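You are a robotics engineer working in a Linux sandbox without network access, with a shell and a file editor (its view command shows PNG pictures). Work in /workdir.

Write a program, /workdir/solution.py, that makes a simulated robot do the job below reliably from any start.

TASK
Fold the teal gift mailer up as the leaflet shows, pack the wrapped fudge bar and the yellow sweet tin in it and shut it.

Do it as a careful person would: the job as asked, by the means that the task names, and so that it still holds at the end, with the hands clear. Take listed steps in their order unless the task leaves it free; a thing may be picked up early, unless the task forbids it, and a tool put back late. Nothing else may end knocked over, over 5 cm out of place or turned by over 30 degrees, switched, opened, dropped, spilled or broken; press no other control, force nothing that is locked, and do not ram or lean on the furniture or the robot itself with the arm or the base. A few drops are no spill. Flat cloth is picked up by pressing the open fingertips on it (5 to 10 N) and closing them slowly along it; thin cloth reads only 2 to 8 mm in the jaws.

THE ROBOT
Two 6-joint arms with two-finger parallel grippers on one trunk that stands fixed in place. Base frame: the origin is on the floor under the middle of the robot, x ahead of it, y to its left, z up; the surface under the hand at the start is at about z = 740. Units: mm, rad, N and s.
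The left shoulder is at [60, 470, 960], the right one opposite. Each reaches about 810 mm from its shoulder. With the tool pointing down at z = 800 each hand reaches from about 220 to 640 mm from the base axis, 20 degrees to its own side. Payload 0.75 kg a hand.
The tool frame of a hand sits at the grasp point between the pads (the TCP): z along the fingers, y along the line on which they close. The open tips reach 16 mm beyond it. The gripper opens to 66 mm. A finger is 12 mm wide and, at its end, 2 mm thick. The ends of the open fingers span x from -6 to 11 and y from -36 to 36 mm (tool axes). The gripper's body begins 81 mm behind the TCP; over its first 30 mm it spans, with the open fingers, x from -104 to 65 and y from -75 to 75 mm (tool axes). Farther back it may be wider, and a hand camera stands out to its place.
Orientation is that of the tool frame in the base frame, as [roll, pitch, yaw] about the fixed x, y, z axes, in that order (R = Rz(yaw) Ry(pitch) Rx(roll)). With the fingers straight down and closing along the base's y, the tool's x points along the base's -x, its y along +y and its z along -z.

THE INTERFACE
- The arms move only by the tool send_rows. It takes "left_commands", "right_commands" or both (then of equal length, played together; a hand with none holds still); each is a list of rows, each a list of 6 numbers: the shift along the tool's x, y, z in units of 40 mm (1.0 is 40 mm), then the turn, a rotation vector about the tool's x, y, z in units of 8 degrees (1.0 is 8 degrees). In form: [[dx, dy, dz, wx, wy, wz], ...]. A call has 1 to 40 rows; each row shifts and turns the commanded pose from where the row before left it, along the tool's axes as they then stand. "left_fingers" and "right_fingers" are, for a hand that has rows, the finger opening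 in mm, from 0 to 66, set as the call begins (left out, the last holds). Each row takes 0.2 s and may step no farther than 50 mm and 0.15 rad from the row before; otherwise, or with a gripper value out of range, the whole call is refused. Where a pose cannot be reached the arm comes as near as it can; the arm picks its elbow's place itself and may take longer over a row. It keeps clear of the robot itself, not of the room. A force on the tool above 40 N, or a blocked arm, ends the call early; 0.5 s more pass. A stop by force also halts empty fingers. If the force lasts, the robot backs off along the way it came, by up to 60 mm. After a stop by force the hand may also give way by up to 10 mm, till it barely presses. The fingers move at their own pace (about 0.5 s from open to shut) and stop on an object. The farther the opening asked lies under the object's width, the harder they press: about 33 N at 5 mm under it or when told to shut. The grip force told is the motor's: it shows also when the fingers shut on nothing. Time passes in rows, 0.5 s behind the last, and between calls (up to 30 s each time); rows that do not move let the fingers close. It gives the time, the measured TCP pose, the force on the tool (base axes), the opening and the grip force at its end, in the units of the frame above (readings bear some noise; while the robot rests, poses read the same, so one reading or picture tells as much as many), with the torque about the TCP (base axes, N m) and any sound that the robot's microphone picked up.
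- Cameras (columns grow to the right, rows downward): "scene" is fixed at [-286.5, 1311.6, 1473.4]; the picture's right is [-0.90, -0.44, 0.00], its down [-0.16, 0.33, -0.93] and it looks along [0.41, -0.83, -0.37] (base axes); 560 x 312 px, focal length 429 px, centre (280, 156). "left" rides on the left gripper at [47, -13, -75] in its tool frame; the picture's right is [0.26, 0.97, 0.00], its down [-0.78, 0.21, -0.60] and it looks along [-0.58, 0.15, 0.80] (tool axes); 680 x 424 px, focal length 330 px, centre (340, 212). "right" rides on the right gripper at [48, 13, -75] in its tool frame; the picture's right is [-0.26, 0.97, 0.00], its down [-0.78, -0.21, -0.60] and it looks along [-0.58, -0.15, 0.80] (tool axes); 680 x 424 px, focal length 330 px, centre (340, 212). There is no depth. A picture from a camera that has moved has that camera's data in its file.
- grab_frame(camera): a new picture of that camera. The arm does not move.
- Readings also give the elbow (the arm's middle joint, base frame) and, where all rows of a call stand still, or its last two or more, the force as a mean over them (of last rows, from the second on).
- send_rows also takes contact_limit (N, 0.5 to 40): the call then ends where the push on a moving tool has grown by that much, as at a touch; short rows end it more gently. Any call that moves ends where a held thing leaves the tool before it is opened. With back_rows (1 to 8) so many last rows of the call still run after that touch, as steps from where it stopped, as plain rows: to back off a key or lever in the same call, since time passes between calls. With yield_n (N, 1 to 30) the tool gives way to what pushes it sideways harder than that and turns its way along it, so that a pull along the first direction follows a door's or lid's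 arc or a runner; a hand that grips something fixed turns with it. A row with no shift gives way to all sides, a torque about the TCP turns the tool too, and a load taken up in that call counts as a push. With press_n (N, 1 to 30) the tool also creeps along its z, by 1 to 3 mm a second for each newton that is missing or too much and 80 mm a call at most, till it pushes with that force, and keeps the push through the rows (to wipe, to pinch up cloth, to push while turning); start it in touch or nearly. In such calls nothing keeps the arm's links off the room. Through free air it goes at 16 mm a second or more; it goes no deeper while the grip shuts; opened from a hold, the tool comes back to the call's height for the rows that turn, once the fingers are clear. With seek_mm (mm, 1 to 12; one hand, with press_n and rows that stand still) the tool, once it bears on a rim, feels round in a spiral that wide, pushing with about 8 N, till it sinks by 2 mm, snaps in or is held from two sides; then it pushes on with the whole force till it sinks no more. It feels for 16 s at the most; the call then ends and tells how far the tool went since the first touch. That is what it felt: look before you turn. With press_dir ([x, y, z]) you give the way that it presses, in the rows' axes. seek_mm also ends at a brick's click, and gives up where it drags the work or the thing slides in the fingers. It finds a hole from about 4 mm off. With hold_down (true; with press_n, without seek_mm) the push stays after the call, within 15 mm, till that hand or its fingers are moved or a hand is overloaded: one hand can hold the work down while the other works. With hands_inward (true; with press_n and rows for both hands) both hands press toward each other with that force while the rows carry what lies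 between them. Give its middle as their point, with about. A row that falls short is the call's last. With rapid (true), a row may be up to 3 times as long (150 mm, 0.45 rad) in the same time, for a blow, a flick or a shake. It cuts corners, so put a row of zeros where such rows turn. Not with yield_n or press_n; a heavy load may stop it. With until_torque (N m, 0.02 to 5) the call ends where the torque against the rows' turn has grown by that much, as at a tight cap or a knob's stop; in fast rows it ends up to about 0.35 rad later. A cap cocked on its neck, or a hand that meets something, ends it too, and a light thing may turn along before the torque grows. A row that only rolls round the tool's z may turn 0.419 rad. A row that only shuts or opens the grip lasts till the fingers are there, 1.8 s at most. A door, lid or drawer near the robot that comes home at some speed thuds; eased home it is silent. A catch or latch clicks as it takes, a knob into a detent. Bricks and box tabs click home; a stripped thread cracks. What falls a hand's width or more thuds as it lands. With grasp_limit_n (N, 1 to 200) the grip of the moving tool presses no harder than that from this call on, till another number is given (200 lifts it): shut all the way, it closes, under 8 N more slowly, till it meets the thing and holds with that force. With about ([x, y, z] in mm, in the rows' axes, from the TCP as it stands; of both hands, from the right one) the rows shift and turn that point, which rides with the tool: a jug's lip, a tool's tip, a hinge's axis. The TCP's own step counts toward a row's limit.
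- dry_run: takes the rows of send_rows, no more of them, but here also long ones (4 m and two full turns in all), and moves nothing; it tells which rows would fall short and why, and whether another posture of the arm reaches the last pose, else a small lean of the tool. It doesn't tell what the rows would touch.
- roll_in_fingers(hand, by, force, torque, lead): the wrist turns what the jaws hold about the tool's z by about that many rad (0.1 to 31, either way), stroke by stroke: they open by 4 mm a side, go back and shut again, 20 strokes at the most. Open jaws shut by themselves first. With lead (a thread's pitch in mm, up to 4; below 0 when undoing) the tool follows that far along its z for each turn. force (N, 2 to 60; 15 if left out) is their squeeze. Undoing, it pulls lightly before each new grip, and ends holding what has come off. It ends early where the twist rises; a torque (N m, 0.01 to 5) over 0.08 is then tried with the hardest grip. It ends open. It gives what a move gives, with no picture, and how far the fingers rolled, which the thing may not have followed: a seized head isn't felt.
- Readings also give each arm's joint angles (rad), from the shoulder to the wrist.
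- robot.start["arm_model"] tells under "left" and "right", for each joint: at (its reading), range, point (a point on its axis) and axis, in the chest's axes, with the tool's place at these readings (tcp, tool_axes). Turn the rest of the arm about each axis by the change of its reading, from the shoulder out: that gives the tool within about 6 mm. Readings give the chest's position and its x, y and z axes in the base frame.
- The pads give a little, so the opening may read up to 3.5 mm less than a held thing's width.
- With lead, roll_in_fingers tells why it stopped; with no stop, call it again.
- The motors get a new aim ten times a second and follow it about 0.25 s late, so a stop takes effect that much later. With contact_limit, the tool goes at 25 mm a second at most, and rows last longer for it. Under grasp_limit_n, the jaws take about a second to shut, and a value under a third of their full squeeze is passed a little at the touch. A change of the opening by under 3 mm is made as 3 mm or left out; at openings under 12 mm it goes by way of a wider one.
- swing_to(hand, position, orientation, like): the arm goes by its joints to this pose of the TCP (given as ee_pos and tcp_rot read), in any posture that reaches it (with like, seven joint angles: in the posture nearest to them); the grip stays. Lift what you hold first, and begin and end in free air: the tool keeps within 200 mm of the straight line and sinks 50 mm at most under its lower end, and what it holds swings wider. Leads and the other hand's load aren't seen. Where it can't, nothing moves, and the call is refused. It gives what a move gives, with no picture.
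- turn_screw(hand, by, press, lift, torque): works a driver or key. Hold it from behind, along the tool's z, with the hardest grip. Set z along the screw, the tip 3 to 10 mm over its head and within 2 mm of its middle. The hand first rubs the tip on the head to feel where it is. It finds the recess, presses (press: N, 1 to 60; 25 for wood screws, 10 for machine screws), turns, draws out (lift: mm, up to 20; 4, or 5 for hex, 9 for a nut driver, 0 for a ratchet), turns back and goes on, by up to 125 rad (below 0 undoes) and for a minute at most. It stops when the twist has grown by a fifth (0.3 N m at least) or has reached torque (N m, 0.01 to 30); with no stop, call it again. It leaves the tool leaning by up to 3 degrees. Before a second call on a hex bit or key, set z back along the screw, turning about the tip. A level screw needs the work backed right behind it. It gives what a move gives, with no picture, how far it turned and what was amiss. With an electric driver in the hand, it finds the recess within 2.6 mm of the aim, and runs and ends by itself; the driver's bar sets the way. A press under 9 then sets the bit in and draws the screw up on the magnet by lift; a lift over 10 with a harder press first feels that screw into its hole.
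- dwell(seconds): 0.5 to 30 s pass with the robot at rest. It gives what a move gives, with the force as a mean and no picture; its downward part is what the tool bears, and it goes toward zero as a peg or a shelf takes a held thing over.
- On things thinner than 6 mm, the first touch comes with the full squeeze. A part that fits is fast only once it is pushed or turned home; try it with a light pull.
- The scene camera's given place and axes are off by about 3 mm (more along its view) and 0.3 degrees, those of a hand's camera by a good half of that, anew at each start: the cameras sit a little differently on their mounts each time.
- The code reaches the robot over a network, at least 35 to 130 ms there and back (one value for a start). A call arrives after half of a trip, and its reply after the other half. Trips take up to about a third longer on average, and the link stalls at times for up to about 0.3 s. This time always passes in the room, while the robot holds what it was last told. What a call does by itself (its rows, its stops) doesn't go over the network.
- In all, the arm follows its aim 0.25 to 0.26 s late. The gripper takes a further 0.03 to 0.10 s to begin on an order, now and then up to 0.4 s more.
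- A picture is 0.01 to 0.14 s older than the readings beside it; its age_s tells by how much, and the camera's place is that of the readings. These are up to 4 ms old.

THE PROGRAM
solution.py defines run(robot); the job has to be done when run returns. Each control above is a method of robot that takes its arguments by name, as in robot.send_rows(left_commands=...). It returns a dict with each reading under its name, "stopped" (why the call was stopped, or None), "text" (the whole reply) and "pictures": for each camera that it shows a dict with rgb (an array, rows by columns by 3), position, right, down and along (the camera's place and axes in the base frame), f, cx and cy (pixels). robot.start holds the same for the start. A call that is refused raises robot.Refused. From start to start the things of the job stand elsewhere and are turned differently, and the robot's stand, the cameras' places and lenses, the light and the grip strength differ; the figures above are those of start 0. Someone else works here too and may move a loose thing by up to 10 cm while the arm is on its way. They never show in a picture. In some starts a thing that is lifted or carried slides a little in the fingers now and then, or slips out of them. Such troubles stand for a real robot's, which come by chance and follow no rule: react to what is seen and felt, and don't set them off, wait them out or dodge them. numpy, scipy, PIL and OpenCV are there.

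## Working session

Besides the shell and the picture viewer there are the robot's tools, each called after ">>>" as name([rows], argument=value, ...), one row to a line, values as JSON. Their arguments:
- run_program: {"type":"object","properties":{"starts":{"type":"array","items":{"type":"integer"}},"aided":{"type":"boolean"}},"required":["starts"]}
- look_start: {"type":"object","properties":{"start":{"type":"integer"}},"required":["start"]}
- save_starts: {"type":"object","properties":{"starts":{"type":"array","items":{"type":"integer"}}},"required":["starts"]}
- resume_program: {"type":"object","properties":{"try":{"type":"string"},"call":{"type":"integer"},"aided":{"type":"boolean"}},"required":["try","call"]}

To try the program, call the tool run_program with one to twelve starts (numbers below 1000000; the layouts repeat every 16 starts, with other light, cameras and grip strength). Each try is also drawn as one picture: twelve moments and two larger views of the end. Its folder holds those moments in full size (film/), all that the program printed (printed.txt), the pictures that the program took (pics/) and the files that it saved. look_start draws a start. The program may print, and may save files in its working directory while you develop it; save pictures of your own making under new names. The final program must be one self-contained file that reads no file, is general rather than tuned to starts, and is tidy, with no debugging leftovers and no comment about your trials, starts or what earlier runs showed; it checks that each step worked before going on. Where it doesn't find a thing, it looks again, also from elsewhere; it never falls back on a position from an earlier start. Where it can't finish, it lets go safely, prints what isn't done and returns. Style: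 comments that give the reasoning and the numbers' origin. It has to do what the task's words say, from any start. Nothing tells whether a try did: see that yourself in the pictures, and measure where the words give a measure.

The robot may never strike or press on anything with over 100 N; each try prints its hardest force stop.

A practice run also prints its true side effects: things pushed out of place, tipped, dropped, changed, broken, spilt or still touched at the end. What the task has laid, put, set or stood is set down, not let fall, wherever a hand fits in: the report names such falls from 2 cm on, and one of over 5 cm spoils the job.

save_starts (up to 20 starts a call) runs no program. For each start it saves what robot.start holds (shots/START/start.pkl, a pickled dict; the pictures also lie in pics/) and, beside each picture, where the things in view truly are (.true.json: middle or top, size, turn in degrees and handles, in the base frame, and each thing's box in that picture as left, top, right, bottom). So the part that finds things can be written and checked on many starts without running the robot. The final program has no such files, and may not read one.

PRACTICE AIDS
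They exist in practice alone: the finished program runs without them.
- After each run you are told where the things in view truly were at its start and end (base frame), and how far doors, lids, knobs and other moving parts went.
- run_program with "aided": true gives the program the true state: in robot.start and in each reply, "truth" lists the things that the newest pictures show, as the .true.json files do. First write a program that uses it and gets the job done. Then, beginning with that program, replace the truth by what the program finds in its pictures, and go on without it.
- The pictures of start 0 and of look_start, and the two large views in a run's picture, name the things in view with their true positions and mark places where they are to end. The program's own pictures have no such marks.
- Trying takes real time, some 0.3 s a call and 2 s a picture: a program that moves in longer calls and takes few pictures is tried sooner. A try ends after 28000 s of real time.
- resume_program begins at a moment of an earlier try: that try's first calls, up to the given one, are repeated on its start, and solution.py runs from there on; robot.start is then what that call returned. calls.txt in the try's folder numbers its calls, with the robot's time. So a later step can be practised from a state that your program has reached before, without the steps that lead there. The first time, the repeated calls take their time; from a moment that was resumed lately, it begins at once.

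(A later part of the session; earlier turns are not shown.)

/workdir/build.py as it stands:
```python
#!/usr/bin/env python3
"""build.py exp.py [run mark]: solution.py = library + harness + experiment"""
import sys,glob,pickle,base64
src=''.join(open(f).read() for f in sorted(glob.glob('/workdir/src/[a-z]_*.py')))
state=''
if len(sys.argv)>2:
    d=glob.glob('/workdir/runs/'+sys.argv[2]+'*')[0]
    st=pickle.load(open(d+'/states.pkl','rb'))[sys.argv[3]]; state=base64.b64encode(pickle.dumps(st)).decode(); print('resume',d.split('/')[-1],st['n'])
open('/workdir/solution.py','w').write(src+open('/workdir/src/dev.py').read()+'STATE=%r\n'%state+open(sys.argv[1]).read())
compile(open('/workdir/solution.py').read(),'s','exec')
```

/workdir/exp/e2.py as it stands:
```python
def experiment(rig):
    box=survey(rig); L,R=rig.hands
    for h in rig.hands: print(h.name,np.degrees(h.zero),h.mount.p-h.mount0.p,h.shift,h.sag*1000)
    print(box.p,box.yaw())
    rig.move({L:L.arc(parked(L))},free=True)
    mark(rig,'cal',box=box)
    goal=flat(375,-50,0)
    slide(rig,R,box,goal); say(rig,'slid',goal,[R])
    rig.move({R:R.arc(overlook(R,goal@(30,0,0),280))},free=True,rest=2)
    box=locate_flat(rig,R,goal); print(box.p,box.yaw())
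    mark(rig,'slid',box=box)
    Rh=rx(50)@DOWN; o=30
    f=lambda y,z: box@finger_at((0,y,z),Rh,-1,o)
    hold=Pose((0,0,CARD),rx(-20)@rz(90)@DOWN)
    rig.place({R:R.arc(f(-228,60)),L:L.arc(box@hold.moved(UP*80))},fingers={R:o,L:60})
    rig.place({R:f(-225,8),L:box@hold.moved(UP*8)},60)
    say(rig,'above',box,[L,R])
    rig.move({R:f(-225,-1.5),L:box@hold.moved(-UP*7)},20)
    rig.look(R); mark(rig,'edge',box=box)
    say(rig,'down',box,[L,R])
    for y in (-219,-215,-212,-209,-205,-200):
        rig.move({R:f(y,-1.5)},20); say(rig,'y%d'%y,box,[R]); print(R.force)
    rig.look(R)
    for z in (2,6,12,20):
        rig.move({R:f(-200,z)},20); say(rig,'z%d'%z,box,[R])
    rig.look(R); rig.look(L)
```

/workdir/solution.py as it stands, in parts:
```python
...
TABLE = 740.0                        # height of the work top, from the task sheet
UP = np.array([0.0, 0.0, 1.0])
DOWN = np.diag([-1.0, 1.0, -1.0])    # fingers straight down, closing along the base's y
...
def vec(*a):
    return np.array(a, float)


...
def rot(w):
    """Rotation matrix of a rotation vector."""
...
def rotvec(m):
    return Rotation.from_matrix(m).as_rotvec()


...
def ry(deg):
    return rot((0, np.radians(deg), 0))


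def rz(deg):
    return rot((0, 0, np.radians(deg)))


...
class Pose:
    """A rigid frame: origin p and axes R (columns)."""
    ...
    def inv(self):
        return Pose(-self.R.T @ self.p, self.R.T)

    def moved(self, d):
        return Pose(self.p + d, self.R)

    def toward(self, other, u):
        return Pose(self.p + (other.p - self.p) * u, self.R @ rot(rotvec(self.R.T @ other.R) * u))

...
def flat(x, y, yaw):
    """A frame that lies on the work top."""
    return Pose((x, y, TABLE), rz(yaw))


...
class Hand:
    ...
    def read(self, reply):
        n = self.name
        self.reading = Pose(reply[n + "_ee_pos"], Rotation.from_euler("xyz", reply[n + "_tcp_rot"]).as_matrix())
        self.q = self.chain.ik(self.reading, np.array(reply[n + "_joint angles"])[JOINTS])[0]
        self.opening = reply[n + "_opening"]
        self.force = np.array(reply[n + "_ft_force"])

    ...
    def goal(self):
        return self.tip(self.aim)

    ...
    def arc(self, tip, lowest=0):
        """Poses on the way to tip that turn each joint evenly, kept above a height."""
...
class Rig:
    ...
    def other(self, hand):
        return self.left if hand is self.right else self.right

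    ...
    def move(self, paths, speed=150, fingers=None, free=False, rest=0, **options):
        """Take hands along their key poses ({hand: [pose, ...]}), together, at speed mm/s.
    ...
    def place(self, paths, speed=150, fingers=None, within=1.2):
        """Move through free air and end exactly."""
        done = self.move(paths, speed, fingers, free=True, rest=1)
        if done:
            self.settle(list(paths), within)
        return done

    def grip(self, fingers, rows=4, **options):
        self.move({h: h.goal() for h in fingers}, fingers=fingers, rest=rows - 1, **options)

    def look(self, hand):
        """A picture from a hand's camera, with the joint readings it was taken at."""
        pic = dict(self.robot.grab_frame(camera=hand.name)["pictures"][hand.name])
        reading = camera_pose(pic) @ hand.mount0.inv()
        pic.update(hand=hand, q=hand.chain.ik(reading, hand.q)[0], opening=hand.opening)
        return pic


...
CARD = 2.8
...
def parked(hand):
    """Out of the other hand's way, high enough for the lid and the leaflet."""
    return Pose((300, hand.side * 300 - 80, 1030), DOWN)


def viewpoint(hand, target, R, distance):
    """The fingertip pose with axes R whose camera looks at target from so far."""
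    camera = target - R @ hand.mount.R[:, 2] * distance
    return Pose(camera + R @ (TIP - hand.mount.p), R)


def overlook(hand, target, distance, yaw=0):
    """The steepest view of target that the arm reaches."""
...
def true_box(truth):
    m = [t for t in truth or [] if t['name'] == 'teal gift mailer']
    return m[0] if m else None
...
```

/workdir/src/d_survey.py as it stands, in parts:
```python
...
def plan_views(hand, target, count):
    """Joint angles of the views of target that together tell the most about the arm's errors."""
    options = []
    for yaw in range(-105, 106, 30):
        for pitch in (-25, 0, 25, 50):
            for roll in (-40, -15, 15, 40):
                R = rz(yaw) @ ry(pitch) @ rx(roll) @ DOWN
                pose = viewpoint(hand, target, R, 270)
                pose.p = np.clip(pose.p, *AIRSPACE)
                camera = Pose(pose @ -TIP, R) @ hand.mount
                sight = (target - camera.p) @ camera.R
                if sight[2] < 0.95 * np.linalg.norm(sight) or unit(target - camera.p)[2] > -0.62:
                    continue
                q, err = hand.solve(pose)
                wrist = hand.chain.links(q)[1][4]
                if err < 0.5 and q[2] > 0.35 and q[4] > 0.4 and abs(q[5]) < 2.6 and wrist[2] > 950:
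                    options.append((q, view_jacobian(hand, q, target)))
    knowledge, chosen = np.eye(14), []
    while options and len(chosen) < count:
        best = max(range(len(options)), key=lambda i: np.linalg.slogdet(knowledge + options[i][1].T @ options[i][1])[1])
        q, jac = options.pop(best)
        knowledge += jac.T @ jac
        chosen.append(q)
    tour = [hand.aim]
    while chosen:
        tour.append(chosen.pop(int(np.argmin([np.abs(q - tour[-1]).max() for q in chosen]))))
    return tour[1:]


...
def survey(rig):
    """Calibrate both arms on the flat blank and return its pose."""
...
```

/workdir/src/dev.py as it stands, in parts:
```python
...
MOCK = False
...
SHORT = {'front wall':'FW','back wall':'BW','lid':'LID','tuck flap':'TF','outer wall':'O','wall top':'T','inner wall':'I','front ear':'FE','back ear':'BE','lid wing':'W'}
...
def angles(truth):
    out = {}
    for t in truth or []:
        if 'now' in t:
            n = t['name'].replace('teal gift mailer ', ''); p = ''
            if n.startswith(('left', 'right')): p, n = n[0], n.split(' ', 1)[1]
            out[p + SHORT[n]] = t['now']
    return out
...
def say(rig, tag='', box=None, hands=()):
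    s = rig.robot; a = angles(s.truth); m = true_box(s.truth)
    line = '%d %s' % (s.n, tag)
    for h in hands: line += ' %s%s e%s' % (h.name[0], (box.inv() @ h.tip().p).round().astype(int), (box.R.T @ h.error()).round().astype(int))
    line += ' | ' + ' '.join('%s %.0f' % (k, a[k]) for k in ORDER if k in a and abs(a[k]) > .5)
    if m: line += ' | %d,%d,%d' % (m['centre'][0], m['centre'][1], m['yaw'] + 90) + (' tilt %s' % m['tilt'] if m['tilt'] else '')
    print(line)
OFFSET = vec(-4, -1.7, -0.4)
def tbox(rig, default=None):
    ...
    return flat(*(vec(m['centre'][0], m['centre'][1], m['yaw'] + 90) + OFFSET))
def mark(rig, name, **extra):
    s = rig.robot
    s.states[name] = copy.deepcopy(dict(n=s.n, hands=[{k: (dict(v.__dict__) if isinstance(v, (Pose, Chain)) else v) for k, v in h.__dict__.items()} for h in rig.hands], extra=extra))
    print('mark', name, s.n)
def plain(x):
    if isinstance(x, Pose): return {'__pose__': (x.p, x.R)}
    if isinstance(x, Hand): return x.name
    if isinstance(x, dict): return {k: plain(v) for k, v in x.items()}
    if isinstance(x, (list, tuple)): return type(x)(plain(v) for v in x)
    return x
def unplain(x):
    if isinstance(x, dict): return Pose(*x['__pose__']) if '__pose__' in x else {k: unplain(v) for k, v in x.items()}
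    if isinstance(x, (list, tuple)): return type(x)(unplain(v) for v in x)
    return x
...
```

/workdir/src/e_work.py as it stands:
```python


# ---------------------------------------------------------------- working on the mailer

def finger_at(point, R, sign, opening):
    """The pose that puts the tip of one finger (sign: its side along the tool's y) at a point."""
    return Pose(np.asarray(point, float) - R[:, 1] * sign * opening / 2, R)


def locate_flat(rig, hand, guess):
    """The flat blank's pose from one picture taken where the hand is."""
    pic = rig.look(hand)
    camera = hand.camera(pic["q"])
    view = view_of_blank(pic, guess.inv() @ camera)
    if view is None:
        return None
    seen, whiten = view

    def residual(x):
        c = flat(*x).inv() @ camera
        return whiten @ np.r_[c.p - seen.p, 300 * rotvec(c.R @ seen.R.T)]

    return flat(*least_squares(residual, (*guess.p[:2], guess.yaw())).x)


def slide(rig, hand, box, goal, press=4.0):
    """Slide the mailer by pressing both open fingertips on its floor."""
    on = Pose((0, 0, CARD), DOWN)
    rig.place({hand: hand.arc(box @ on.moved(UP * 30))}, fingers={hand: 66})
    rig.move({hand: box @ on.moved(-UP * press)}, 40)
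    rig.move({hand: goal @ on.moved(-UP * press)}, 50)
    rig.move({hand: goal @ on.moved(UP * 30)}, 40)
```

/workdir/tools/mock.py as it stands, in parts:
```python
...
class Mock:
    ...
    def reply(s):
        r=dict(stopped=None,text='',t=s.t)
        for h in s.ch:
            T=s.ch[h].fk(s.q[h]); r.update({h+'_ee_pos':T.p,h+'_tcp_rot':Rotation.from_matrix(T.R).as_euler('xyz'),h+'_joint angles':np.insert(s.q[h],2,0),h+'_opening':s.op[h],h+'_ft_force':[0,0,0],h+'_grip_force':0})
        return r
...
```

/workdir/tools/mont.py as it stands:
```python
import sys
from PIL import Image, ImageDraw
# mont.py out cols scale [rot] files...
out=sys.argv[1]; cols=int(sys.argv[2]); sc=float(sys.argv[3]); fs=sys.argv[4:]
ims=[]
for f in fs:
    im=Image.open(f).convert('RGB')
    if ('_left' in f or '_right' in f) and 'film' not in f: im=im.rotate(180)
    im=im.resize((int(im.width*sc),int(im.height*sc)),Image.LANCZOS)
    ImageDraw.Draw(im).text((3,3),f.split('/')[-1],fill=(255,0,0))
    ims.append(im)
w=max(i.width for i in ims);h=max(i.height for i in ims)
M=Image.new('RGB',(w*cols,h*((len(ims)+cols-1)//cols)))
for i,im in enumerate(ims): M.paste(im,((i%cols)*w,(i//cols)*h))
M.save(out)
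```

```bash
cd /workdir && git init -q 2>/dev/null; rm src/e_work.py; cat > src/e_model.py <<'E'


# ---------------------------------------------------------------- the mailer as hinged panels

WALL, SIDE, EAR = 53.5, 88.3, 85.0       # creases of front and back wall (x), side walls and ears (y)
HEIGHT = 60.7                            # from the floor's crease to the next one


def make_panels():
    """name: (parent, a point of the crease, the direction away from it, outline), all on the flat blank."""
    def whole(half):
        return half + [(x, -y) for x, y in half[::-1]]

    panels = {
        "floor": (None, (0, 0), (1, 0), whole([(WALL, SIDE), (-WALL, SIDE)])),
        "front": ("floor", (-WALL, 0), (-1, 0), whole([(-WALL, EAR), (-114.2, EAR), (-114.2, 10), (-107, 7), (-104, 1)])),
        "back": ("floor", (WALL, 0), (1, 0), whole([(114.2, EAR), (WALL, EAR)])),
        "lid": ("back", (114.2, 0), (1, 0), whole([(217.7, 76.7), (114.2, 76.7)])),
        "tuck": ("lid", (217.7, 0), (1, 0), whole([(272, 50), (270.3, 58), (265.6, 65.1), (258.4, 69.8), (250, 71.5), (217.7, 71.5)])),
    }
    ear = [(56.5, EAR), (112, EAR), (111, 109), (97.5, 133), (60, 133), (56.5, 129)]
    sides = {
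        "outer": ("floor", SIDE, [(-54.3, SIDE), (54.3, SIDE), (54.3, 149.3), (-54.3, 149.3)]),
        "top": ("outer", 149.3, [(-50.3, 149.3), (50.3, 149.3), (50.3, 156.1), (-50.3, 156.1)]),
        "inner": ("top", 156.1, [(-50.3, 156.1), (50.3, 156.1), (48, 215), (-48, 215)]),
        "front ear": ("front", EAR, [(-x, y) for x, y in ear]),
        "back ear": ("back", EAR, ear),
        "wing": ("lid", 76.7, [(117.5, 76.7), (211.5, 76.7), (194, 128), (161.5, 128), (150, 120.5), (140, 113),
                               (130, 103), (122, 91), (118, 80)]),
    }
    for side in (1, -1):
        for name, (parent, crease, outline) in sides.items():
            panels[name, side] = (parent if parent in panels else (parent, side), (0, side * crease), (0, side),
                                  [(x, side * y) for x, y in outline])
    return {name: (parent, vec(*point, CARD / 2), vec(*out, 0), np.array([(x, y, CARD / 2) for x, y in outline]))
            for name, (parent, point, out, outline) in panels.items()}


PANELS = make_panels()


class Mailer:
    """Where the mailer stands, and how far each panel is folded up from its parent (degrees)."""

    def __init__(self, pose, angles=None):
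        self.pose = pose
        self.angles = {name: 0.0 for name in PANELS if name != "floor"}
        self.angles.update(angles or {})

    def folded(self, angles):
        return Mailer(self.pose, {**self.angles, **angles})

    def frame(self, name):
        """The pose that takes a panel's points on the flat blank to where they are now."""
        parent, crease, out, _ = PANELS[name]
        if parent is None:
            return self.pose
        turn = rot(np.cross(out, UP) * np.radians(self.angles[name]))
        return self.frame(parent) @ Pose(crease - turn @ crease, turn)

    def on(self, name, radius, along=0.0, off=0.0):
        """A point of a panel: so far from its crease, along the crease's x or y, and off its outer face."""
        _, crease, out, _ = PANELS[name]
        return self.frame(name) @ (crease + out * radius + np.abs(np.cross(out, UP)) * along - UP * (off + CARD / 2))
E
cat > src/g_work.py <<'E'


# ---------------------------------------------------------------- basic moves on the mailer

def leaning(azimuth, tilt, roll=0):
    """Tool axes of a hand that leans by tilt toward an azimuth.

    With roll 0 the fingers are abreast and the camera is on top; with roll +-90 one lies over the other.
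    """
    return rz(azimuth - 180) @ ry(-tilt) @ DOWN @ rz(180 + roll)


def stacked(azimuth, tilt):
    """One finger over the other, with the camera on the robot's side. Also the lower finger's sign."""
    R = min((leaning(azimuth, tilt, roll) for roll in (90, -90)), key=lambda R: R[0, 0])
    return R, -int(np.sign(R[2, 1]))


def finger_at(point, R, sign, opening):
    """The pose that puts the tip of one finger (sign: its side along the tool's y) at a point."""
    return Pose(np.asarray(point, float) - R[:, 1] * sign * opening / 2, R)


def steps(first, last, size=5):
    return np.linspace(first, last, int(np.ceil(abs(last - first) / size)) + 1)


def press(rig, poses, opening, depth=6.0):
    """Come down on the card at {hand: pose} and lean on it; the arms give about 2 N a millimetre."""
    rig.place({h: p.moved(UP * 8) for h, p in poses.items()}, 100, fingers={h: opening for h in poses}, within=2)
    rig.move({h: p.moved(-UP * depth) for h, p in poses.items()}, 25)


def let_go(rig, hands, rise=40):
    """Take the load off first, so that the card isn't dragged."""
    rig.move({h: [h.goal().moved(UP * 14), h.goal().moved(UP * rise)] for h in hands}, 50)


def travel(rig, poses, lowest=850, fingers=None):
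    """Through free air to {hand: pose}."""
    rig.move({h: h.arc(p, lowest) for h, p in poses.items()}, 170, fingers, free=True, rest=1)


def lift_edge(rig, hand, box, name, radius, along, angle=35, bite=6.0):
    """Raise a panel off the table: the fingertip pushes on its edge and takes it up by friction."""
    _, crease, out, _ = PANELS[name]
    R, low = stacked(box.pose.yaw() + np.degrees(np.arctan2(out[1], out[0])), 45)

    def at(r, a, z=0.0):
        return finger_at(box.folded({name: a}).on(name, r, along) + UP * z, R, low, 50)

    travel(rig, {hand: at(radius + 8, 0, 50)}, TABLE + 70, {hand: 50})
    rig.place({hand: at(radius + 8, 0, 6)}, 60)
    rig.move({hand: [at(radius + 6, 0, -1.2), at(radius - bite, 0, -0.7)]}, 15)
    say(rig, 'bite', box.pose, [hand])
    rig.move({hand: [at(radius - bite, a) for a in steps(0, angle)]}, 25)
    say(rig, 'lifted', box.pose, [hand])
    rig.move({hand: [at(radius + 12, angle), at(radius + 25, angle / 2)]}, 50)
    say(rig, 'free', box.pose, [hand])
E
python3 - <<'E'
s=open('/workdir/src/dev.py').read()
a=s.index('OFFSET = vec'); b=s.index('def mark(')
s=s[:a]+'''KEYS = {'FW':'front','BW':'back','LID':'lid','TF':'tuck'}
for _p,_s in (('l',1),('r',-1)):
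    for _k,_n in (('O','outer'),('T','top'),('I','inner'),('FE','front ear'),('BE','back ear'),('W','wing')): KEYS[_p+_k]=(_n,_s)
ALONG = {'front ear':-84,'back ear':84,'wing':166}
def short(n):
    n = n.replace('teal gift mailer ', ''); p = ''
    if n.startswith(('left', 'right')): p, n = n[0], n.split(' ', 1)[1]
    return p + SHORT[n]
def true_mailer(truth, last):
    """the true mailer in the true base frame"""
    m = last.folded({KEYS[k]: v for k, v in angles(truth).items()}); m.pose = flat(0,0,0); A=[];B=[]
    known = {KEYS[k] for k in angles(truth)} | {'floor'}
    for t in truth:
        if t['name']=='teal gift mailer': A.append((0,0)); B.append(t['centre'][:2]); yaw=t['yaw']+90
        elif 'pivot' in t:
            n=KEYS[short(t['name'])]; p=PANELS[n][0]; ok=True
            while p: ok&=p in known; p=PANELS[p][0]
            if ok: A.append(m.on(n,0,ALONG.get(n[0],0),-CARD/2)[:2]); B.append(t['pivot'][:2])
    if len(A)<3: return None
    A,B=np.array(A,float),np.array(B,float); a,b=A-A.mean(0),B-B.mean(0)
    yaw=np.degrees(np.arctan2((a[:,0]*b[:,1]-a[:,1]*b[:,0]).sum(),(a*b).sum()))
    m.pose=flat(*(B.mean(0)-rz(yaw)[:2,:2]@A.mean(0)),yaw); return m
def gauge(rig, pose):
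    rig.right.gauge = pose @ true_mailer(rig.robot.truth, Mailer(pose)).pose.inv() if not MOCK else None
def cheat(rig, box):
    if MOCK: return box
    m = true_mailer(rig.robot.truth, box)
    if m is None: print('no truth'); return box
    m.pose = rig.right.gauge @ m.pose; return m
def true_thing(rig, word):
    if MOCK: return flat(*{'fudge':(305,221,-18),'tin':(497,180,-5)}[word])
    for log in rig.robot.log[::-1]+[(0,0,rig.robot.start)]:
        for t in log[2].get('truth') or []:
            if word in t['name']: return rig.right.gauge @ flat(*t['centre'][:2], t['yaw'])
'''+s[b:]
s=s.replace("    if isinstance(x, Hand): return x.name\n","    if isinstance(x, Hand): return x.name\n    if isinstance(x, Mailer): return {'__mailer__': (plain(x.pose), x.angles)}\n")
s=s.replace("def unplain(x):\n","def unplain(x):\n    if isinstance(x, dict) and '__mailer__' in x: return Mailer(unplain(x['__mailer__'][0]), x['__mailer__'][1])\n")
open('/workdir/src/dev.py','w').write(s)
E
cat > exp/e8.py <<'E'
def carry(rig, box, goal, spots, lean=25):
    keys=lambda h,p,z: Pose(p@(*spots[h],CARD+z), leaning(h.side*110,lean))
    travel(rig,{h:keys(h,box.pose,60) for h in spots},TABLE+80,{h:0 for h in spots})
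    press(rig,{h:keys(h,box.pose,0) for h in spots},0,5)
    say(rig,'pressed',box.pose,list(spots))
    rig.move({h:[keys(h,box.pose.toward(goal,u),-5) for u in np.linspace(0,1,20)] for h in spots},60)
    say(rig,'carried',goal,list(spots))
    let_go(rig,list(spots),60)
    box.pose=goal
def shift_thing(rig,thing,to,width,limit):
    L=rig.left
    g=lambda p,z: Pose(p@(0,0,z),p.R@ry(0)@DOWN)
    travel(rig,{L:g(thing,60)},TABLE+70,{L:66})
    rig.place({L:g(thing,4)},60)
    rig.grip({L:0},8,grasp_limit_n=limit); print(L.opening,rig.reply['left_grip_force'])
    rig.move({L:[g(thing,15),g(to,15)]},120)
    rig.move({L:g(to,4)},30)
    rig.grip({L:66},3,grasp_limit_n=200)
    rig.move({L:g(to,70)},100)
def view(rig,hand,box,target,az,dist=260,tilt=0):
    travel(rig,{hand:viewpoint(hand,box.pose@target,leaning(az,tilt),dist)},TABLE+90)
    rig.look(hand); return cheat(rig,box)
def experiment(rig,box):
    L,R=rig.hands
    travel(rig,{R:overlook(R,box@(30,0,0),330)}); rig.look(R)
    gauge(rig,box); box=Mailer(box)
    travel(rig,{R:parked(R)})
    shift_thing(rig,true_thing(rig,'tin'),flat(560,320,0),46,15)
    shift_thing(rig,true_thing(rig,'fudge'),flat(230,345,0),36,4)
    mark(rig,'cleared',box=box)
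    carry(rig,box,flat(390,-30,90),{L:(90,110),R:(-90,-110)})
    mark(rig,'turned',box=box)
    travel(rig,{L:parked(L)})
    box=view(rig,R,box,(0,0,0),-120,300); print(box.pose.p,box.pose.yaw())
    travel(rig,{R:parked(R)})
    hold=Pose(box.pose@(32,0,CARD),leaning(box.pose.yaw(),32))
    travel(rig,{L:hold.moved(UP*60)},TABLE+80)
    press(rig,{L:hold},60)
    box=view(rig,R,box,(-60,0,0),-100,240,15); say(rig,'held',box.pose,[L])
    mark(rig,'held',box=box)
    lift_edge(rig,R,box,'front',HEIGHT,22)
    rig.look(R)
    mark(rig,'lifted',box=box)
E
./build.py exp/e8.py 008 cal && python3 tools/mock.py 8; python3 - <<'E'
import sys; sys.path.insert(0,'/workdir')
from solution import *
print(leaning(180,30).round(2)); print(leaning(90,30).round(2)); print(stacked(-90,45))
E
```

```text
resume 008_start8 33
0.0 0
0.0 0
   !! call 47 {'left cam platform': 10}
   !! call 48 {'left cam platform': 3}
   !! call 49 {'left cam platform': 3}
mark cleared 50
   !! call 52 {'right singular': np.float64(0.15), 'right d405 platform': 5, 'right rail platform': -10}
   !! call 53 {'right rail platform': -15, 'right d405 platform': 4}
53 pressed;    !! call 54 {'right rail platform': -12, 'right d405 platform': 9}
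55 carried; mark turned 56
[[ 0.9  0.   0.5]
 [ 0.  -1.   0. ]
 [ 0.5  0.  -0.9]]
[[ 0.  -1.   0. ]
 [-0.9 -0.  -0.5]
 [ 0.5  0.  -0.9]]
(array([[-1. , -0. , -0. ],
       [-0. ,  0.7,  0.7],
       [-0. ,  0.7, -0.7]]), -1)Traceback (most recent call last):
  File "/workdir/tools/mock.py", line 80, in <module>
    if __name__=='__main__': main(int(sys.argv[1]))
                             ~~~~^^^^^^^^^^^^^^^^^^
  File "/workdir/tools/mock.py", line 79, in main
    S.experiment(rig,**extra); print('\nmock time %.0f s, %d calls'%(m.t,m.n))
    ~~~~~~~~~~~~^^^^^^^^^^^^^
  File "/workdir/solution.py", line 920, in experiment
    box=view(rig,R,box,(0,0,0),-120,300); print(box.pose.p,box.pose.yaw())
  File "/workdir/solution.py", line 907, in view
    travel(rig,{hand:viewpoint(hand,box.pose@target,leaning(az,tilt),dist)},TABLE+90)
    ~~~~~~^^^^^^^^^^^^^^^^^^^^^^^^^^^^^^^^^^^^^^^^^^^^^^^^^^^^^^^^^^^^^^^^^^^^^^^^^^^
  File "/workdir/solution.py", line 754, in travel
    rig.move({h: h.arc(p, lowest) for h, p in poses.items()}, 170, fingers, free=True, rest=1)
                 ~~~~~^^^^^^^^^^^
  File "/workdir/solution.py", line 210, in arc
    raise Failed("the %s hand cannot reach %s" % (self.name, np.round(tip.p)))
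solution.Failed: the right hand cannot reach [483.  67. 889.]
```

```bash
cd /workdir && python3 - <<'E'
s=open('/workdir/src/g_work.py').read()
s=s.replace("""With roll 0 the fingers are abreast and the camera is on top; with roll +-90 one lies over the other.
    \"\"\"
    return rz(azimuth - 180) @ ry(-tilt) @ DOWN @ rz(180 + roll)""","""With roll 0 the fingers are abreast and the camera is below; with roll +-90 one lies over the other.
    \"\"\"
    return rz(azimuth - 180) @ ry(-tilt) @ DOWN @ rz(roll)""")
open('/workdir/src/g_work.py','w').write(s)
s=open('/workdir/exp/e8.py').read()
s=s.replace("flat(560,320,0)","flat(550,320,0)").replace("flat(230,345,0)","flat(265,310,0)")
s=s.replace("    carry(rig,box,flat(390,-30,90)","    travel(rig,{L:parked(L)})\n    carry(rig,box,flat(390,-50,5),{R:(0,0)},15)\n    travel(rig,{R:Pose(box.pose@(-60,-110,80),leaning(-110,25))})\n    box=cheat(rig,box)\n    carry(rig,box,flat(390,-30,90)")
s=s.replace("view(rig,R,box,(0,0,0),-120,300)","view(rig,R,box,(0,0,0),-130,300,-15)").replace("view(rig,R,box,(-60,0,0),-100,240,15)","view(rig,R,box,(-60,0,0),-100,260,0)")
s=s.replace("leaning(box.pose.yaw(),32)","leaning(box.pose.yaw(),40)")
open('/workdir/exp/e8.py','w').write(s)
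E
./build.py exp/e8.py 008 cal && python3 tools/mock.py 8
```

```text
resume 008_start8 33
0.0 0
0.0 0
mark cleared 50
54 pressed; 55 carried; 60 pressed; 61 carried; mark turned 62
[390. -30. 740.] 90.0
71 held; mark held 71
74 bite; 75 lifted; 76 free; mark lifted 77

mock time 87 s, 77 calls
```

```bash
cd /workdir && head -c 1500 runs/008_start8/calls.txt; python3 - <<'E'
import sys,pickle; sys.path.insert(0,'/workdir')
from solution import *
for run in ('008','010','011','013'):
  import glob
  S=pickle.load(open(glob.glob('runs/%s*/states.pkl'%run)[0],'rb'))
  for k,st in S.items():
    for d in unplain(st)['hands']:
        c,r=Pose(**d['command']),Pose(**d['reading'])
        print(run,k,d['name'],(c.p-r.p).round(1),np.degrees(rotvec(c.R@r.R.T)).round(1),(d['sag']*1000).round(0),d['q'].round(2).tolist())
E
```

```text
1 2.3 s send_rows
2 2.3 s grab_frame
3 3.5 s send_rows
4 6.2 s send_rows
5 6.3 s grab_frame
6 10.4 s send_rows
7 10.5 s grab_frame
8 14.4 s send_rows
9 14.5 s grab_frame
10 19.2 s send_rows
11 19.3 s grab_frame
12 23.2 s send_rows
13 23.3 s grab_frame
14 26.0 s send_rows
15 26.1 s grab_frame
16 29.8 s send_rows
17 29.9 s grab_frame
18 33.7 s send_rows
19 38.3 s send_rows
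20 38.4 s grab_frame
21 41.5 s send_rows
22 41.5 s grab_frame
23 44.2 s send_rows
24 44.3 s grab_frame
25 47.8 s send_rows
26 47.9 s grab_frame
27 50.2 s send_rows
28 50.2 s grab_frame
29 54.1 s send_rows
30 54.2 s grab_frame
31 61.5 s send_rows
32 61.6 s grab_frame
33 70.0 s send_rows
34 73.6 s send_rows
35 75.4 s send_rows
36 76.4 s send_rows
37 77.4 s send_rows
38 79.0 s send_rows
39 81.2 s send_rows
40 82.8 s send_rows
41 84.8 s send_rows
42 84.9 s grab_frame
43 88.7 s send_rows
44 90.0 s send_rows
45 90.8 s send_rows
46 93.0 s send_rows
47 93.8 s send_rows
48 95.2 s send_rows
49 95.2 s grab_frame
50 96.2 s send_rows
51 97.0 s send_rows
52 97.8 s send_rows
53 98.6 s send_rows
54 99.4 s send_rows
55 100.4 s send_rows
56 100.5 s grab_frame
57 101.3 s send_rows
58 102.3 s send_rows
59 103.3 s send_rows
60 104.5 s send_rows
61 104.6 s grab_frame
62 104.7 s grab_frame
008 cal left [1.3 2.6 1.3] [0.1 0.2 0.7] [-3. 18.  3.  3.  4. -4.] [0.82, -0.03, 1.65, -0.04, 1.52, 0.8]
008 cal right [ 1.5 -1.1 -1. ] [-0.5 -0.  -0.2] [ -20.   -5.  -11. -170.   41.   25.] [0.38, -0.31, 1.98, 0.19, 1.47, 0.33]
008 slid left [2.1 1.4 1.4] [0.1 0.  0.5] [-3. 18.  3.  3.  4. -4.] [0.82, -0.03, 1.66, -0.03, 1.52, 0.8]
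008 slid right [ 0.  -2.6 -0.2] [ 0.4 -0.2 -0.3] [  1. -18.  68.  -3. -33. -10.] [0.91, 0.96, 0.54, 0.27, 1.83, 1.01]
008 edge left [-0.7  4.2 -9.7] [ 0.4  0.4 -0.3] [-4. 10. 18.  7. -7. -9.] [0.99, 0.98, 1.06, 0.2, 0.8, 2.46]
008 edge right [ 1.6 -4.3 -6.9] [-0.9 -0.2 -0.5] [-8. 12.  5. -3. -8. -6.] [0.1, 0.61, 2.17, 1.31, 0.88, -1.07]
010 held left [ -1.2   4.3 -11.5] [ 0.6  0.2 -0.1] [-2. 13.  8.  1.  2. -2.] [0.92, 0.83, 1.42, 0.59, 0.52, 2.03]
010 held right [ 1.2 -1.4 -5. ] [-0.6 -0.5  0.1] [ -6.  12.   2. -12.  -8.   1.] [0.19, 0.54, 2.18, 1.26, 0.79, -0.92]
010 lifted left [ -5.4   3.2 -11.6] [ 0.8  0.2 -0.5] [-2. 13.  8.  1.  2. -2.] [0.91, 0.84, 1.42, 0.59, 0.52, 2.02]
010 lifted right [-2.  -6.  -3.9] [-0.8  0.3  0. ] [ -6.  12.   2. -12.  -8.   1.] [0.18, 0.51, 2.18, 1.24, 0.8, -0.9]
011 up left [ -3.1   2.9 -11.6] [ 0.8  0.5 -0.4] [-0. 15. 12.  8. -6. -5.] [0.9, 0.8, 1.51, 0.64, 0.48, 1.98]
011 up right [ 0.5 -3.   4. ] [-0.2 -0.7  0.1] [ -8.   7.   5. -14.  -7.  -0.] [0.5, 0.38, 2.01, 1.15, 0.73, -0.43]
013 up left [ -6.4   3.  -11.4] [ 1.1  0.5 -0.8] [-0. 17.  9.  4. -3. -3.] [0.85, 0.74, 1.63, 0.75, 0.44, 1.84]
013 up right [ 0.4 -2.9 -1.6] [-0.6  0.1 -0.1] [-10.   7.   9. -10.  -9.  -8.] [0.19, 0.62, 2.09, 1.29, 0.88, -0.97]
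```

```bash
cd /workdir && python3 - <<'E'
import sys,pickle; sys.path.insert(0,'/workdir')
from solution import *
S=pickle.load(open('runs/008_start8/states.pkl','rb'))
for k in ('cal','slid'):
  d=unplain(S[k])['hands'][1]; print(d['aim'].round(2).tolist(),d['q'].round(2).tolist(),d['way'])
log,pics=pickle.load(open('runs/008_start8/log.pkl','rb'))
for n,name,r in log[:42]:
    if name=='send_rows': print(n,np.round(r['right_joint angles'],2).tolist(),np.round(r['left_joint angles'],2).tolist(),r['stopped'])
E
diff <(sed -n '/^class Hand/,/^def camera_pose/p' runs/008_start8/solution.py) <(sed -n '/^class Hand/,/^def camera_pose/p' src/b_motion.py)
```

```text
[0.35, -0.33, 1.96, 0.0, 1.51, 0.35] [0.38, -0.31, 1.98, 0.19, 1.47, 0.33] [-1. -1. -1. -1.  1.  1.]
[0.91, 0.93, 0.6, 0.26, 1.8, 0.99] [0.91, 0.96, 0.54, 0.27, 1.83, 1.01] [-1.  1. -1.  1.  1.  1.]
1 [0.99, 0.57, 0.0, 0.92, 0.29, 1.81, 1.02] [0.8, -0.05, 0.0, 1.66, 0.0, 1.51, 0.79] None
3 [0.99, 0.57, 0.0, 0.92, 0.29, 1.81, 1.02] [0.8, -0.05, 0.0, 1.66, 0.0, 1.52, 0.8] None
4 [1.31, 1.16, 0.0, 0.41, -0.41, 2.16, 0.92] [0.8, -0.05, 0.0, 1.66, 0.0, 1.52, 0.8] None
6 [0.54, 1.07, 0.0, 0.64, 0.78, 1.68, 2.23] [0.8, -0.05, 0.0, 1.66, 0.0, 1.52, 0.8] None
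8 [1.33, 0.28, 0.0, 1.95, -0.65, 0.75, 1.96] [0.8, -0.05, 0.0, 1.66, 0.0, 1.52, 0.8] None
10 [1.46, 0.54, 0.0, 1.8, -0.95, 1.46, -0.25] [0.8, -0.05, 0.0, 1.66, 0.0, 1.52, 0.8] None
12 [0.43, 0.72, 0.0, 1.28, 0.44, 1.7, -0.95] [0.8, -0.05, 0.0, 1.66, 0.0, 1.52, 0.8] None
14 [0.55, 0.12, 0.0, 2.3, 1.03, 0.81, -0.5] [0.8, -0.05, 0.0, 1.66, 0.0, 1.52, 0.8] None
16 [0.87, 0.04, 0.0, 2.52, 2.9, 0.49, -0.35] [0.8, -0.05, 0.0, 1.66, 0.0, 1.52, 0.8] None
18 [0.38, -0.3, 0.0, 1.98, 0.2, 1.47, 0.33] [0.8, -0.05, 0.0, 1.66, 0.0, 1.52, 0.8] None
19 [0.38, -0.31, 0.0, 1.98, 0.19, 1.47, 0.33] [1.44, 0.76, 0.0, 1.27, -0.85, 1.31, -0.25] None
21 [0.38, -0.31, 0.0, 1.98, 0.19, 1.47, 0.33] [1.31, 1.14, 0.0, 0.3, -0.24, 1.83, 0.48] None
23 [0.38, -0.31, 0.0, 1.98, 0.19, 1.47, 0.33] [0.76, 0.68, 0.0, 1.34, 0.75, 1.24, -0.3] None
25 [0.38, -0.31, 0.0, 1.98, 0.19, 1.47, 0.33] [0.89, 0.49, 0.0, 1.78, 1.72, 0.56, 0.56] None
27 [0.38, -0.31, 0.0, 1.98, 0.19, 1.47, 0.33] [0.78, 0.74, 0.0, 1.2, 0.99, 0.79, 1.92] None
29 [0.38, -0.31, 0.0, 1.98, 0.19, 1.47, 0.33] [1.49, 1.05, 0.0, 0.68, -0.81, 1.18, 2.34] None
31 [0.38, -0.31, 0.0, 1.98, 0.19, 1.47, 0.33] [1.4, 0.66, 0.0, 1.47, -1.36, 0.79, -1.77] None
33 [0.38, -0.31, 0.0, 1.98, 0.19, 1.47, 0.33] [0.82, -0.03, 0.0, 1.65, -0.04, 1.52, 0.8] None
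34 [0.94, 0.59, 0.0, 1.6, -0.19, 0.93, 0.92] [0.82, -0.03, 0.0, 1.65, -0.04, 1.52, 0.8] None
35 [0.95, 0.6, 0.0, 1.63, -0.06, 0.88, 0.91] [0.82, -0.03, 0.0, 1.65, -0.04, 1.52, 0.8] None
36 [0.96, 0.61, 0.0, 1.63, -0.03, 0.88, 0.9] [0.82, -0.03, 0.0, 1.65, -0.04, 1.52, 0.8] None
37 [0.96, 0.61, 0.0, 1.63, -0.02, 0.88, 0.89] [0.82, -0.03, 0.0, 1.66, -0.04, 1.52, 0.8] None
38 [0.96, 0.67, 0.0, 1.63, -0.02, 0.81, 0.89] [0.82, -0.03, 0.0, 1.66, -0.04, 1.52, 0.8] None
39 [0.93, 0.88, 0.0, 1.21, -0.02, 1.02, 0.97] [0.82, -0.03, 0.0, 1.66, -0.04, 1.52, 0.8] None
40 [0.93, 0.83, 0.0, 1.2, -0.02, 1.08, 0.98] [0.82, -0.04, 0.0, 1.66, -0.04, 1.52, 0.8] None
41 [0.91, 0.96, 0.0, 0.54, 0.26, 1.83, 1.01] [0.82, -0.04, 0.0, 1.66, -0.04, 1.52, 0.8] None
97c97
<         self.sag += gain * (self.aim - self.q)
---
>         self.sag += gain * np.clip(self.aim - self.q, -0.02, 0.02)
```

```bash
cd /workdir && python3 - <<'E'
s=open('src/d_survey.py').read()
s=s.replace("q[2] > 0.35 and q[4] > 0.4 and abs(q[5]) < 2.6","q[2] > 0.35 and abs(q[3]) < 1.7 and q[4] > 0.4 and abs(q[5]) < 2.6")
open('src/d_survey.py','w').write(s)
s=open('exp/e8.py').read()
s=s.replace("def experiment(rig,box):\n    L,R=rig.hands\n","def experiment(rig):\n    L,R=rig.hands\n    box=survey(rig); travel(rig,{L:parked(L)})\n")
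s=s.replace("    gauge(rig,box); box=Mailer(box)\n","    gauge(rig,box); box=Mailer(box); mark(rig,'cal',box=box)\n")
open('exp/e8.py','w').write(s)
E
./build.py exp/e8.py && python3 tools/mock.py 13
```

```text
mark cal 3
0.0 0
0.0 0
mark cleared 18
22 pressed; 23 carried; 28 pressed; 29 carried; mark turned 30
[390. -30. 740.] 90.0
39 held; mark held 39
42 bite; 43 lifted; 44 free; mark lifted 45

mock time 87 s, 45 calls
```

>>> run_program(starts=[13], aided=true)

```text
start 13: the program ran to its end; ended at 180 s after 87 calls; force stops 2, the hardest at 46 N; side effects: giftbox is still touched; picture: runs/015_start13/film.png
truly, at the start (base frame, mm): teal gift mailer middle [327.0, -157.0, 741.0], turned -77.0 degrees; wrapped fudge bar middle [303.0, 149.0, 749.0], turned 3.0 degrees; teal gift mailer inside top [331.0, -156.0, 743.0], turned -77.0 degrees; yellow sweet tin middle [497.0, 104.0, 749.0], turned 19.0 degrees; teal gift mailer left inner wall middle [285.0, 24.0, 741.0], turned to 0.0 degrees (shut 90.0, open 0.0); teal gift mailer left wall top middle [293.0, -8.0, 741.0], turned to 0.0 degrees (shut 90.0, open 0.0); teal gift mailer left back ear middle [383.0, -33.0, 741.0], turned to 0.0 degrees (shut 90.0, open 0.0); teal gift mailer left outer wall middle [300.0, -41.0, 741.0], turned to -0.0 degrees (shut 90.0, open 0.0); teal gift mailer right outer wall middle [354.0, -273.0, 741.0], turned to -0.0 degrees (shut 90.0, open 0.0); teal gift mailer right wall top middle [361.0, -306.0, 741.0], turned to 0.0 degrees (shut 90.0, open 0.0); teal gift mailer right back ear middle [432.0, -244.0, 741.0], turned to 0.0 degrees (shut 90.0, open 0.0); teal gift mailer right inner wall middle [369.0, -338.0, 741.0],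 turned to 0.0 degrees (shut 90.0, open 0.0); teal gift mailer left lid wing middle [467.0, -23.0, 741.0], turned to 0.0 degrees (shut 90.0, open 0.0); teal gift mailer right front ear middle [271.0, -281.0, 741.0], turned to -0.0 degrees (shut 90.0, open 0.0); teal gift mailer back wall middle [409.0, -138.0, 741.0], turned to -0.0 degrees (shut 90.0, open 0.0); teal gift mailer left front ear middle [222.0, -70.0, 741.0], turned to -0.0 degrees (shut 90.0, open 0.0)
truly, at the end (base frame, mm): teal gift mailer middle [407.0, -11.0, 741.0], turned -21.0 degrees; wrapped fudge bar middle [260.0, 305.0, 749.0], turned -1.0 degrees; teal gift mailer inside top [408.0, -7.0, 743.0], turned -21.0 degrees; yellow sweet tin middle [544.0, 312.0, 749.0], turned -2.0 degrees; teal gift mailer back wall middle [437.0, 67.0, 742.0], turned to 0.0 degrees (shut 90.0, open 0.0); teal gift mailer front wall middle [377.0, -89.0, 742.0], turned to 0.0 degrees (shut 90.0, open 0.0); teal gift mailer left front ear middle [276.0, -49.0, 742.0], turned to 0.3 degrees (shut 90.0, open 0.0); teal gift mailer left back ear middle [336.0, 105.0, 742.0], turned to 0.1 degrees (shut 90.0, open 0.0); teal gift mailer right back ear middle [538.0, 27.0, 742.0], turned to 0.2 degrees (shut 90.0, open 0.0); teal gift mailer left outer wall middle [296.0, 32.0, 742.0], turned to 0.0 degrees (shut 90.0, open 0.0); teal gift mailer right outer wall middle [518.0, -54.0, 742.0], turned to 0.0 degrees (shut 90.0, open 0.0); teal gift mailer lid middle [467.0, 144.0, 742.0], turned to -0.0 degrees (shut 90.0, open 0.0); teal gift mailer right front ear middle [478.0, -127.0, 742.0], turned to 0.0 degrees (shut 90.0, open 0.0); teal gift mailer left wall top middle [265.0, 44.0, 742.0], turned to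 0.4 degrees (shut 90.0, open 0.0); teal gift mailer right wall top middle [550.0, -66.0, 742.0], turned to 0.0 degrees (shut 90.0, open 0.0); teal gift mailer left lid wing middle [375.0, 180.0, 742.0], turned to 0.1 degrees (shut 90.0, open 0.0)
truly, parts that move: teal gift mailer left inner wall turns from 90 (shut) to 0 (open) degrees: 0 at the start, 0 to 0 on the way, 0 at the end; teal gift mailer left wall top turns from 90 (shut) to 0 (open) degrees: 0 at the start, 0 to 0.4 on the way, 0.4 at the end; teal gift mailer left back ear turns from 90 (shut) to 0 (open) degrees: 0 at the start, 0 to 0.1 on the way, 0.1 at the end; teal gift mailer left outer wall turns from 90 (shut) to 0 (open) degrees: -0 at the start, -0 to -0 on the way, 0 at the end; teal gift mailer right outer wall turns from 90 (shut) to 0 (open) degrees: -0 at the start, -0 to 0.1 on the way, 0 at the end; teal gift mailer right wall top turns from 90 (shut) to 0 (open) degrees: 0 at the start, 0 to 0 on the way, 0 at the end; teal gift mailer right back ear turns from 90 (shut) to 0 (open) degrees: 0 at the start, 0 to 0.2 on the way, 0.2 at the end; teal gift mailer right inner wall turns from 90 (shut) to 0 (open) degrees: 0 at the start, 0 to 0 on the way, -0 at the end
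calibration 14 [ 5.5  7.7  5.2  6.3  7.2 16.3 15.8  1.4  1.3  4.5  1.8  2.1  1.7  3.2]
mark cal 35
45.3 12.6
35.6 6.8
mark cleared 54
60 pressed r[1 3 7] e[1 3 9] |  | 323,-155,10
61 carried r[5 0 8] e[ 5  0 10] |  | 382,-58,7
67 pressed l[ 95 108   4] e[ 5 -2  6] r[ -85 -109    8] e[ 5  1 10] |  | 385,-55,7
68 carried l[90 98  5] e[  0 -12   7] r[ -86 -115    9] e[ 4 -5 12] |  | 405,-8,69
mark turned 69
[414.3  -0.9 740. ] 69.94725868639179
78 held l[32 -1  6] e[-2 -3  9] |  | 406,-10,69
mark held 78
   STOP 84 stopped in row 6 (right hand): the force on the tool passed its limit at 46 N (the readings are from after the stop); the commanded pose is now the me
84 bite r[-102   21   23] e[0 0 0] |  | 407,-11,69
   STOP 85 stopped in row 4 (right hand): the force on the tool passed its limit at 40 N (the readings are from after the stop); the commanded pose is now the me
85 lifted r[-100   21   22] e[0 0 0] |  | 407,-11,69
86 free r[-119   25   43] e[-1  3  0] |  | 407,-11,69
mark lifted 87
```

```bash
cd /workdir && ls runs/015_start13/pics/*.png | head -30 | xargs -n1 basename | tr '\n' ' '; python3 tools/mont.py v/a.png 3 0.6 $(ls runs/015_start13/pics/*_right.png | sed -n 2,10p); python3 - <<'E'
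import sys,pickle; sys.path.insert(0,'/workdir')
from solution import *
log,pics=pickle.load(open('runs/015_start13/log.pkl','rb'))
for n,name,r in log[:36]:
    t=true_box(r.get('truth'))
    if name=='send_rows': print(n,np.round(r['right_joint angles'],2).tolist(),np.round(r['right_ee_pos']),r['stopped'],t and (t['centre'],t['yaw']))
S=pickle.load(open('runs/015_start13/states.pkl','rb'))
for d in unplain(S['cal'])['hands']: print(np.degrees(d['zero']),d['shift'],d['sag']*1000)
E
```

```text
000_left.png 000_right.png 000_scene.png 002_right.png 006_right.png 008_right.png 011_right.png 014_right.png 016_right.png 019_right.png 022_right.png 026_left.png 028_left.png 031_left.png 033_left.png 036_left.png 038_left.png 041_left.png 045_right.png 092_right.png 099_right.png 110_right.png 1 [0.8, 0.67, 0.0, 0.77, 0.4, 2.03, 0.91] [ 334.  -90. 1024.] None ([327.0, -157.0, 741.0], -77.0)
3 [0.8, 0.67, 0.0, 0.77, 0.4, 2.03, 0.91] [ 334.  -90. 1024.] None ([327.0, -157.0, 741.0], -77.0)
4 [1.26, 0.74, 0.0, 1.23, -0.37, 1.77, 1.03] [253. -96. 872.] None ([327.0, -157.0, 741.0], -77.0)
6 [1.44, 0.37, 0.0, 2.13, -1.0, 1.36, -0.12] [ 261. -211.  881.] None ([327.0, -157.0, 741.0], -77.0)
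8 [1.02, -0.14, 0.0, 2.64, -1.4, 0.47, 0.43] [ 287. -270.  872.] None ([327.0, -157.0, 741.0], -77.0)
10 [0.33, 0.93, 0.0, 0.87, 0.43, 2.02, -1.67] [ 459. -255.  883.] None ([327.0, -157.0, 741.0], -77.0)
12 [0.18, 0.18, 0.0, 2.3, 0.97, 1.07, -1.42] [ 308. -279.  871.] None ([322.0, -156.0, 742.0], -80.0)
14 [0.64, -0.1, 0.0, 2.52, 1.54, 0.42, 0.21] [ 289. -198.  900.] None ([322.0, -156.0, 742.0], -80.0)
16 [0.69, 0.93, 0.0, 0.71, 0.19, 1.66, 2.54] [457. -94. 877.] None ([322.0, -156.0, 742.0], -80.0)
18 [0.35, -0.33, 0.0, 1.97, 0.0, 1.5, 0.36] [ 303. -381. 1043.] None ([322.0, -156.0, 742.0], -80.0)
19 [0.35, -0.33, 0.0, 1.97, 0.0, 1.5, 0.36] [ 302. -382. 1043.] None ([322.0, -156.0, 742.0], -80.0)
21 [0.35, -0.33, 0.0, 1.97, 0.0, 1.5, 0.36] [ 302. -382. 1043.] None ([322.0, -156.0, 742.0], -80.0)
23 [0.35, -0.34, 0.0, 1.97, 0.0, 1.5, 0.36] [ 302. -382. 1042.] None ([322.0, -156.0, 742.0], -80.0)
25 [0.35, -0.34, 0.0, 1.98, 0.0, 1.5, 0.36] [ 302. -382. 1042.] None ([322.0, -156.0, 742.0], -80.0)
27 [0.35, -0.34, 0.0, 1.98, 0.0, 1.5, 0.35] [ 302. -382. 1042.] None ([322.0, -156.0, 742.0], -80.0)
29 [0.35, -0.34, 0.0, 1.98, -0.0, 1.5, 0.35] [ 302. -383. 1042.] None ([322.0, -156.0, 742.0], -80.0)
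31 [0.35, -0.34, 0.0, 1.98, -0.0, 1.5, 0.35] [ 302. -383. 1042.] None ([322.0, -156.0, 742.0], -80.0)
33 [0.35, -0.34, 0.0, 1.98, -0.0, 1.5, 0.35] [ 301. -383. 1043.] None ([322.0, -156.0, 742.0], -80.0)
34 [0.78, 0.61, 0.0, 1.04, 0.31, 1.92, 0.81] [ 331. -120.  976.] None ([322.0, -156.0, 742.0], -80.0)
36 [0.35, -0.32, 0.0, 1.98, -0.04, 1.54, 0.35] [ 298. -392. 1040.] None ([322.0, -156.0, 742.0], -80.0)
[-0.1  0.6 -0.6 -3.4  0.2  0.3] [-0.3 -1.8  0. ] [ 3.8 15.4  6.4  0.2  3.   2.9]
[-1.  -0.4 -0.2  2.8 -2.1 -0.5] [0.3 1.8 0. ] [-2.3 11.5 10.7  1.7  0.6  1. ]
```

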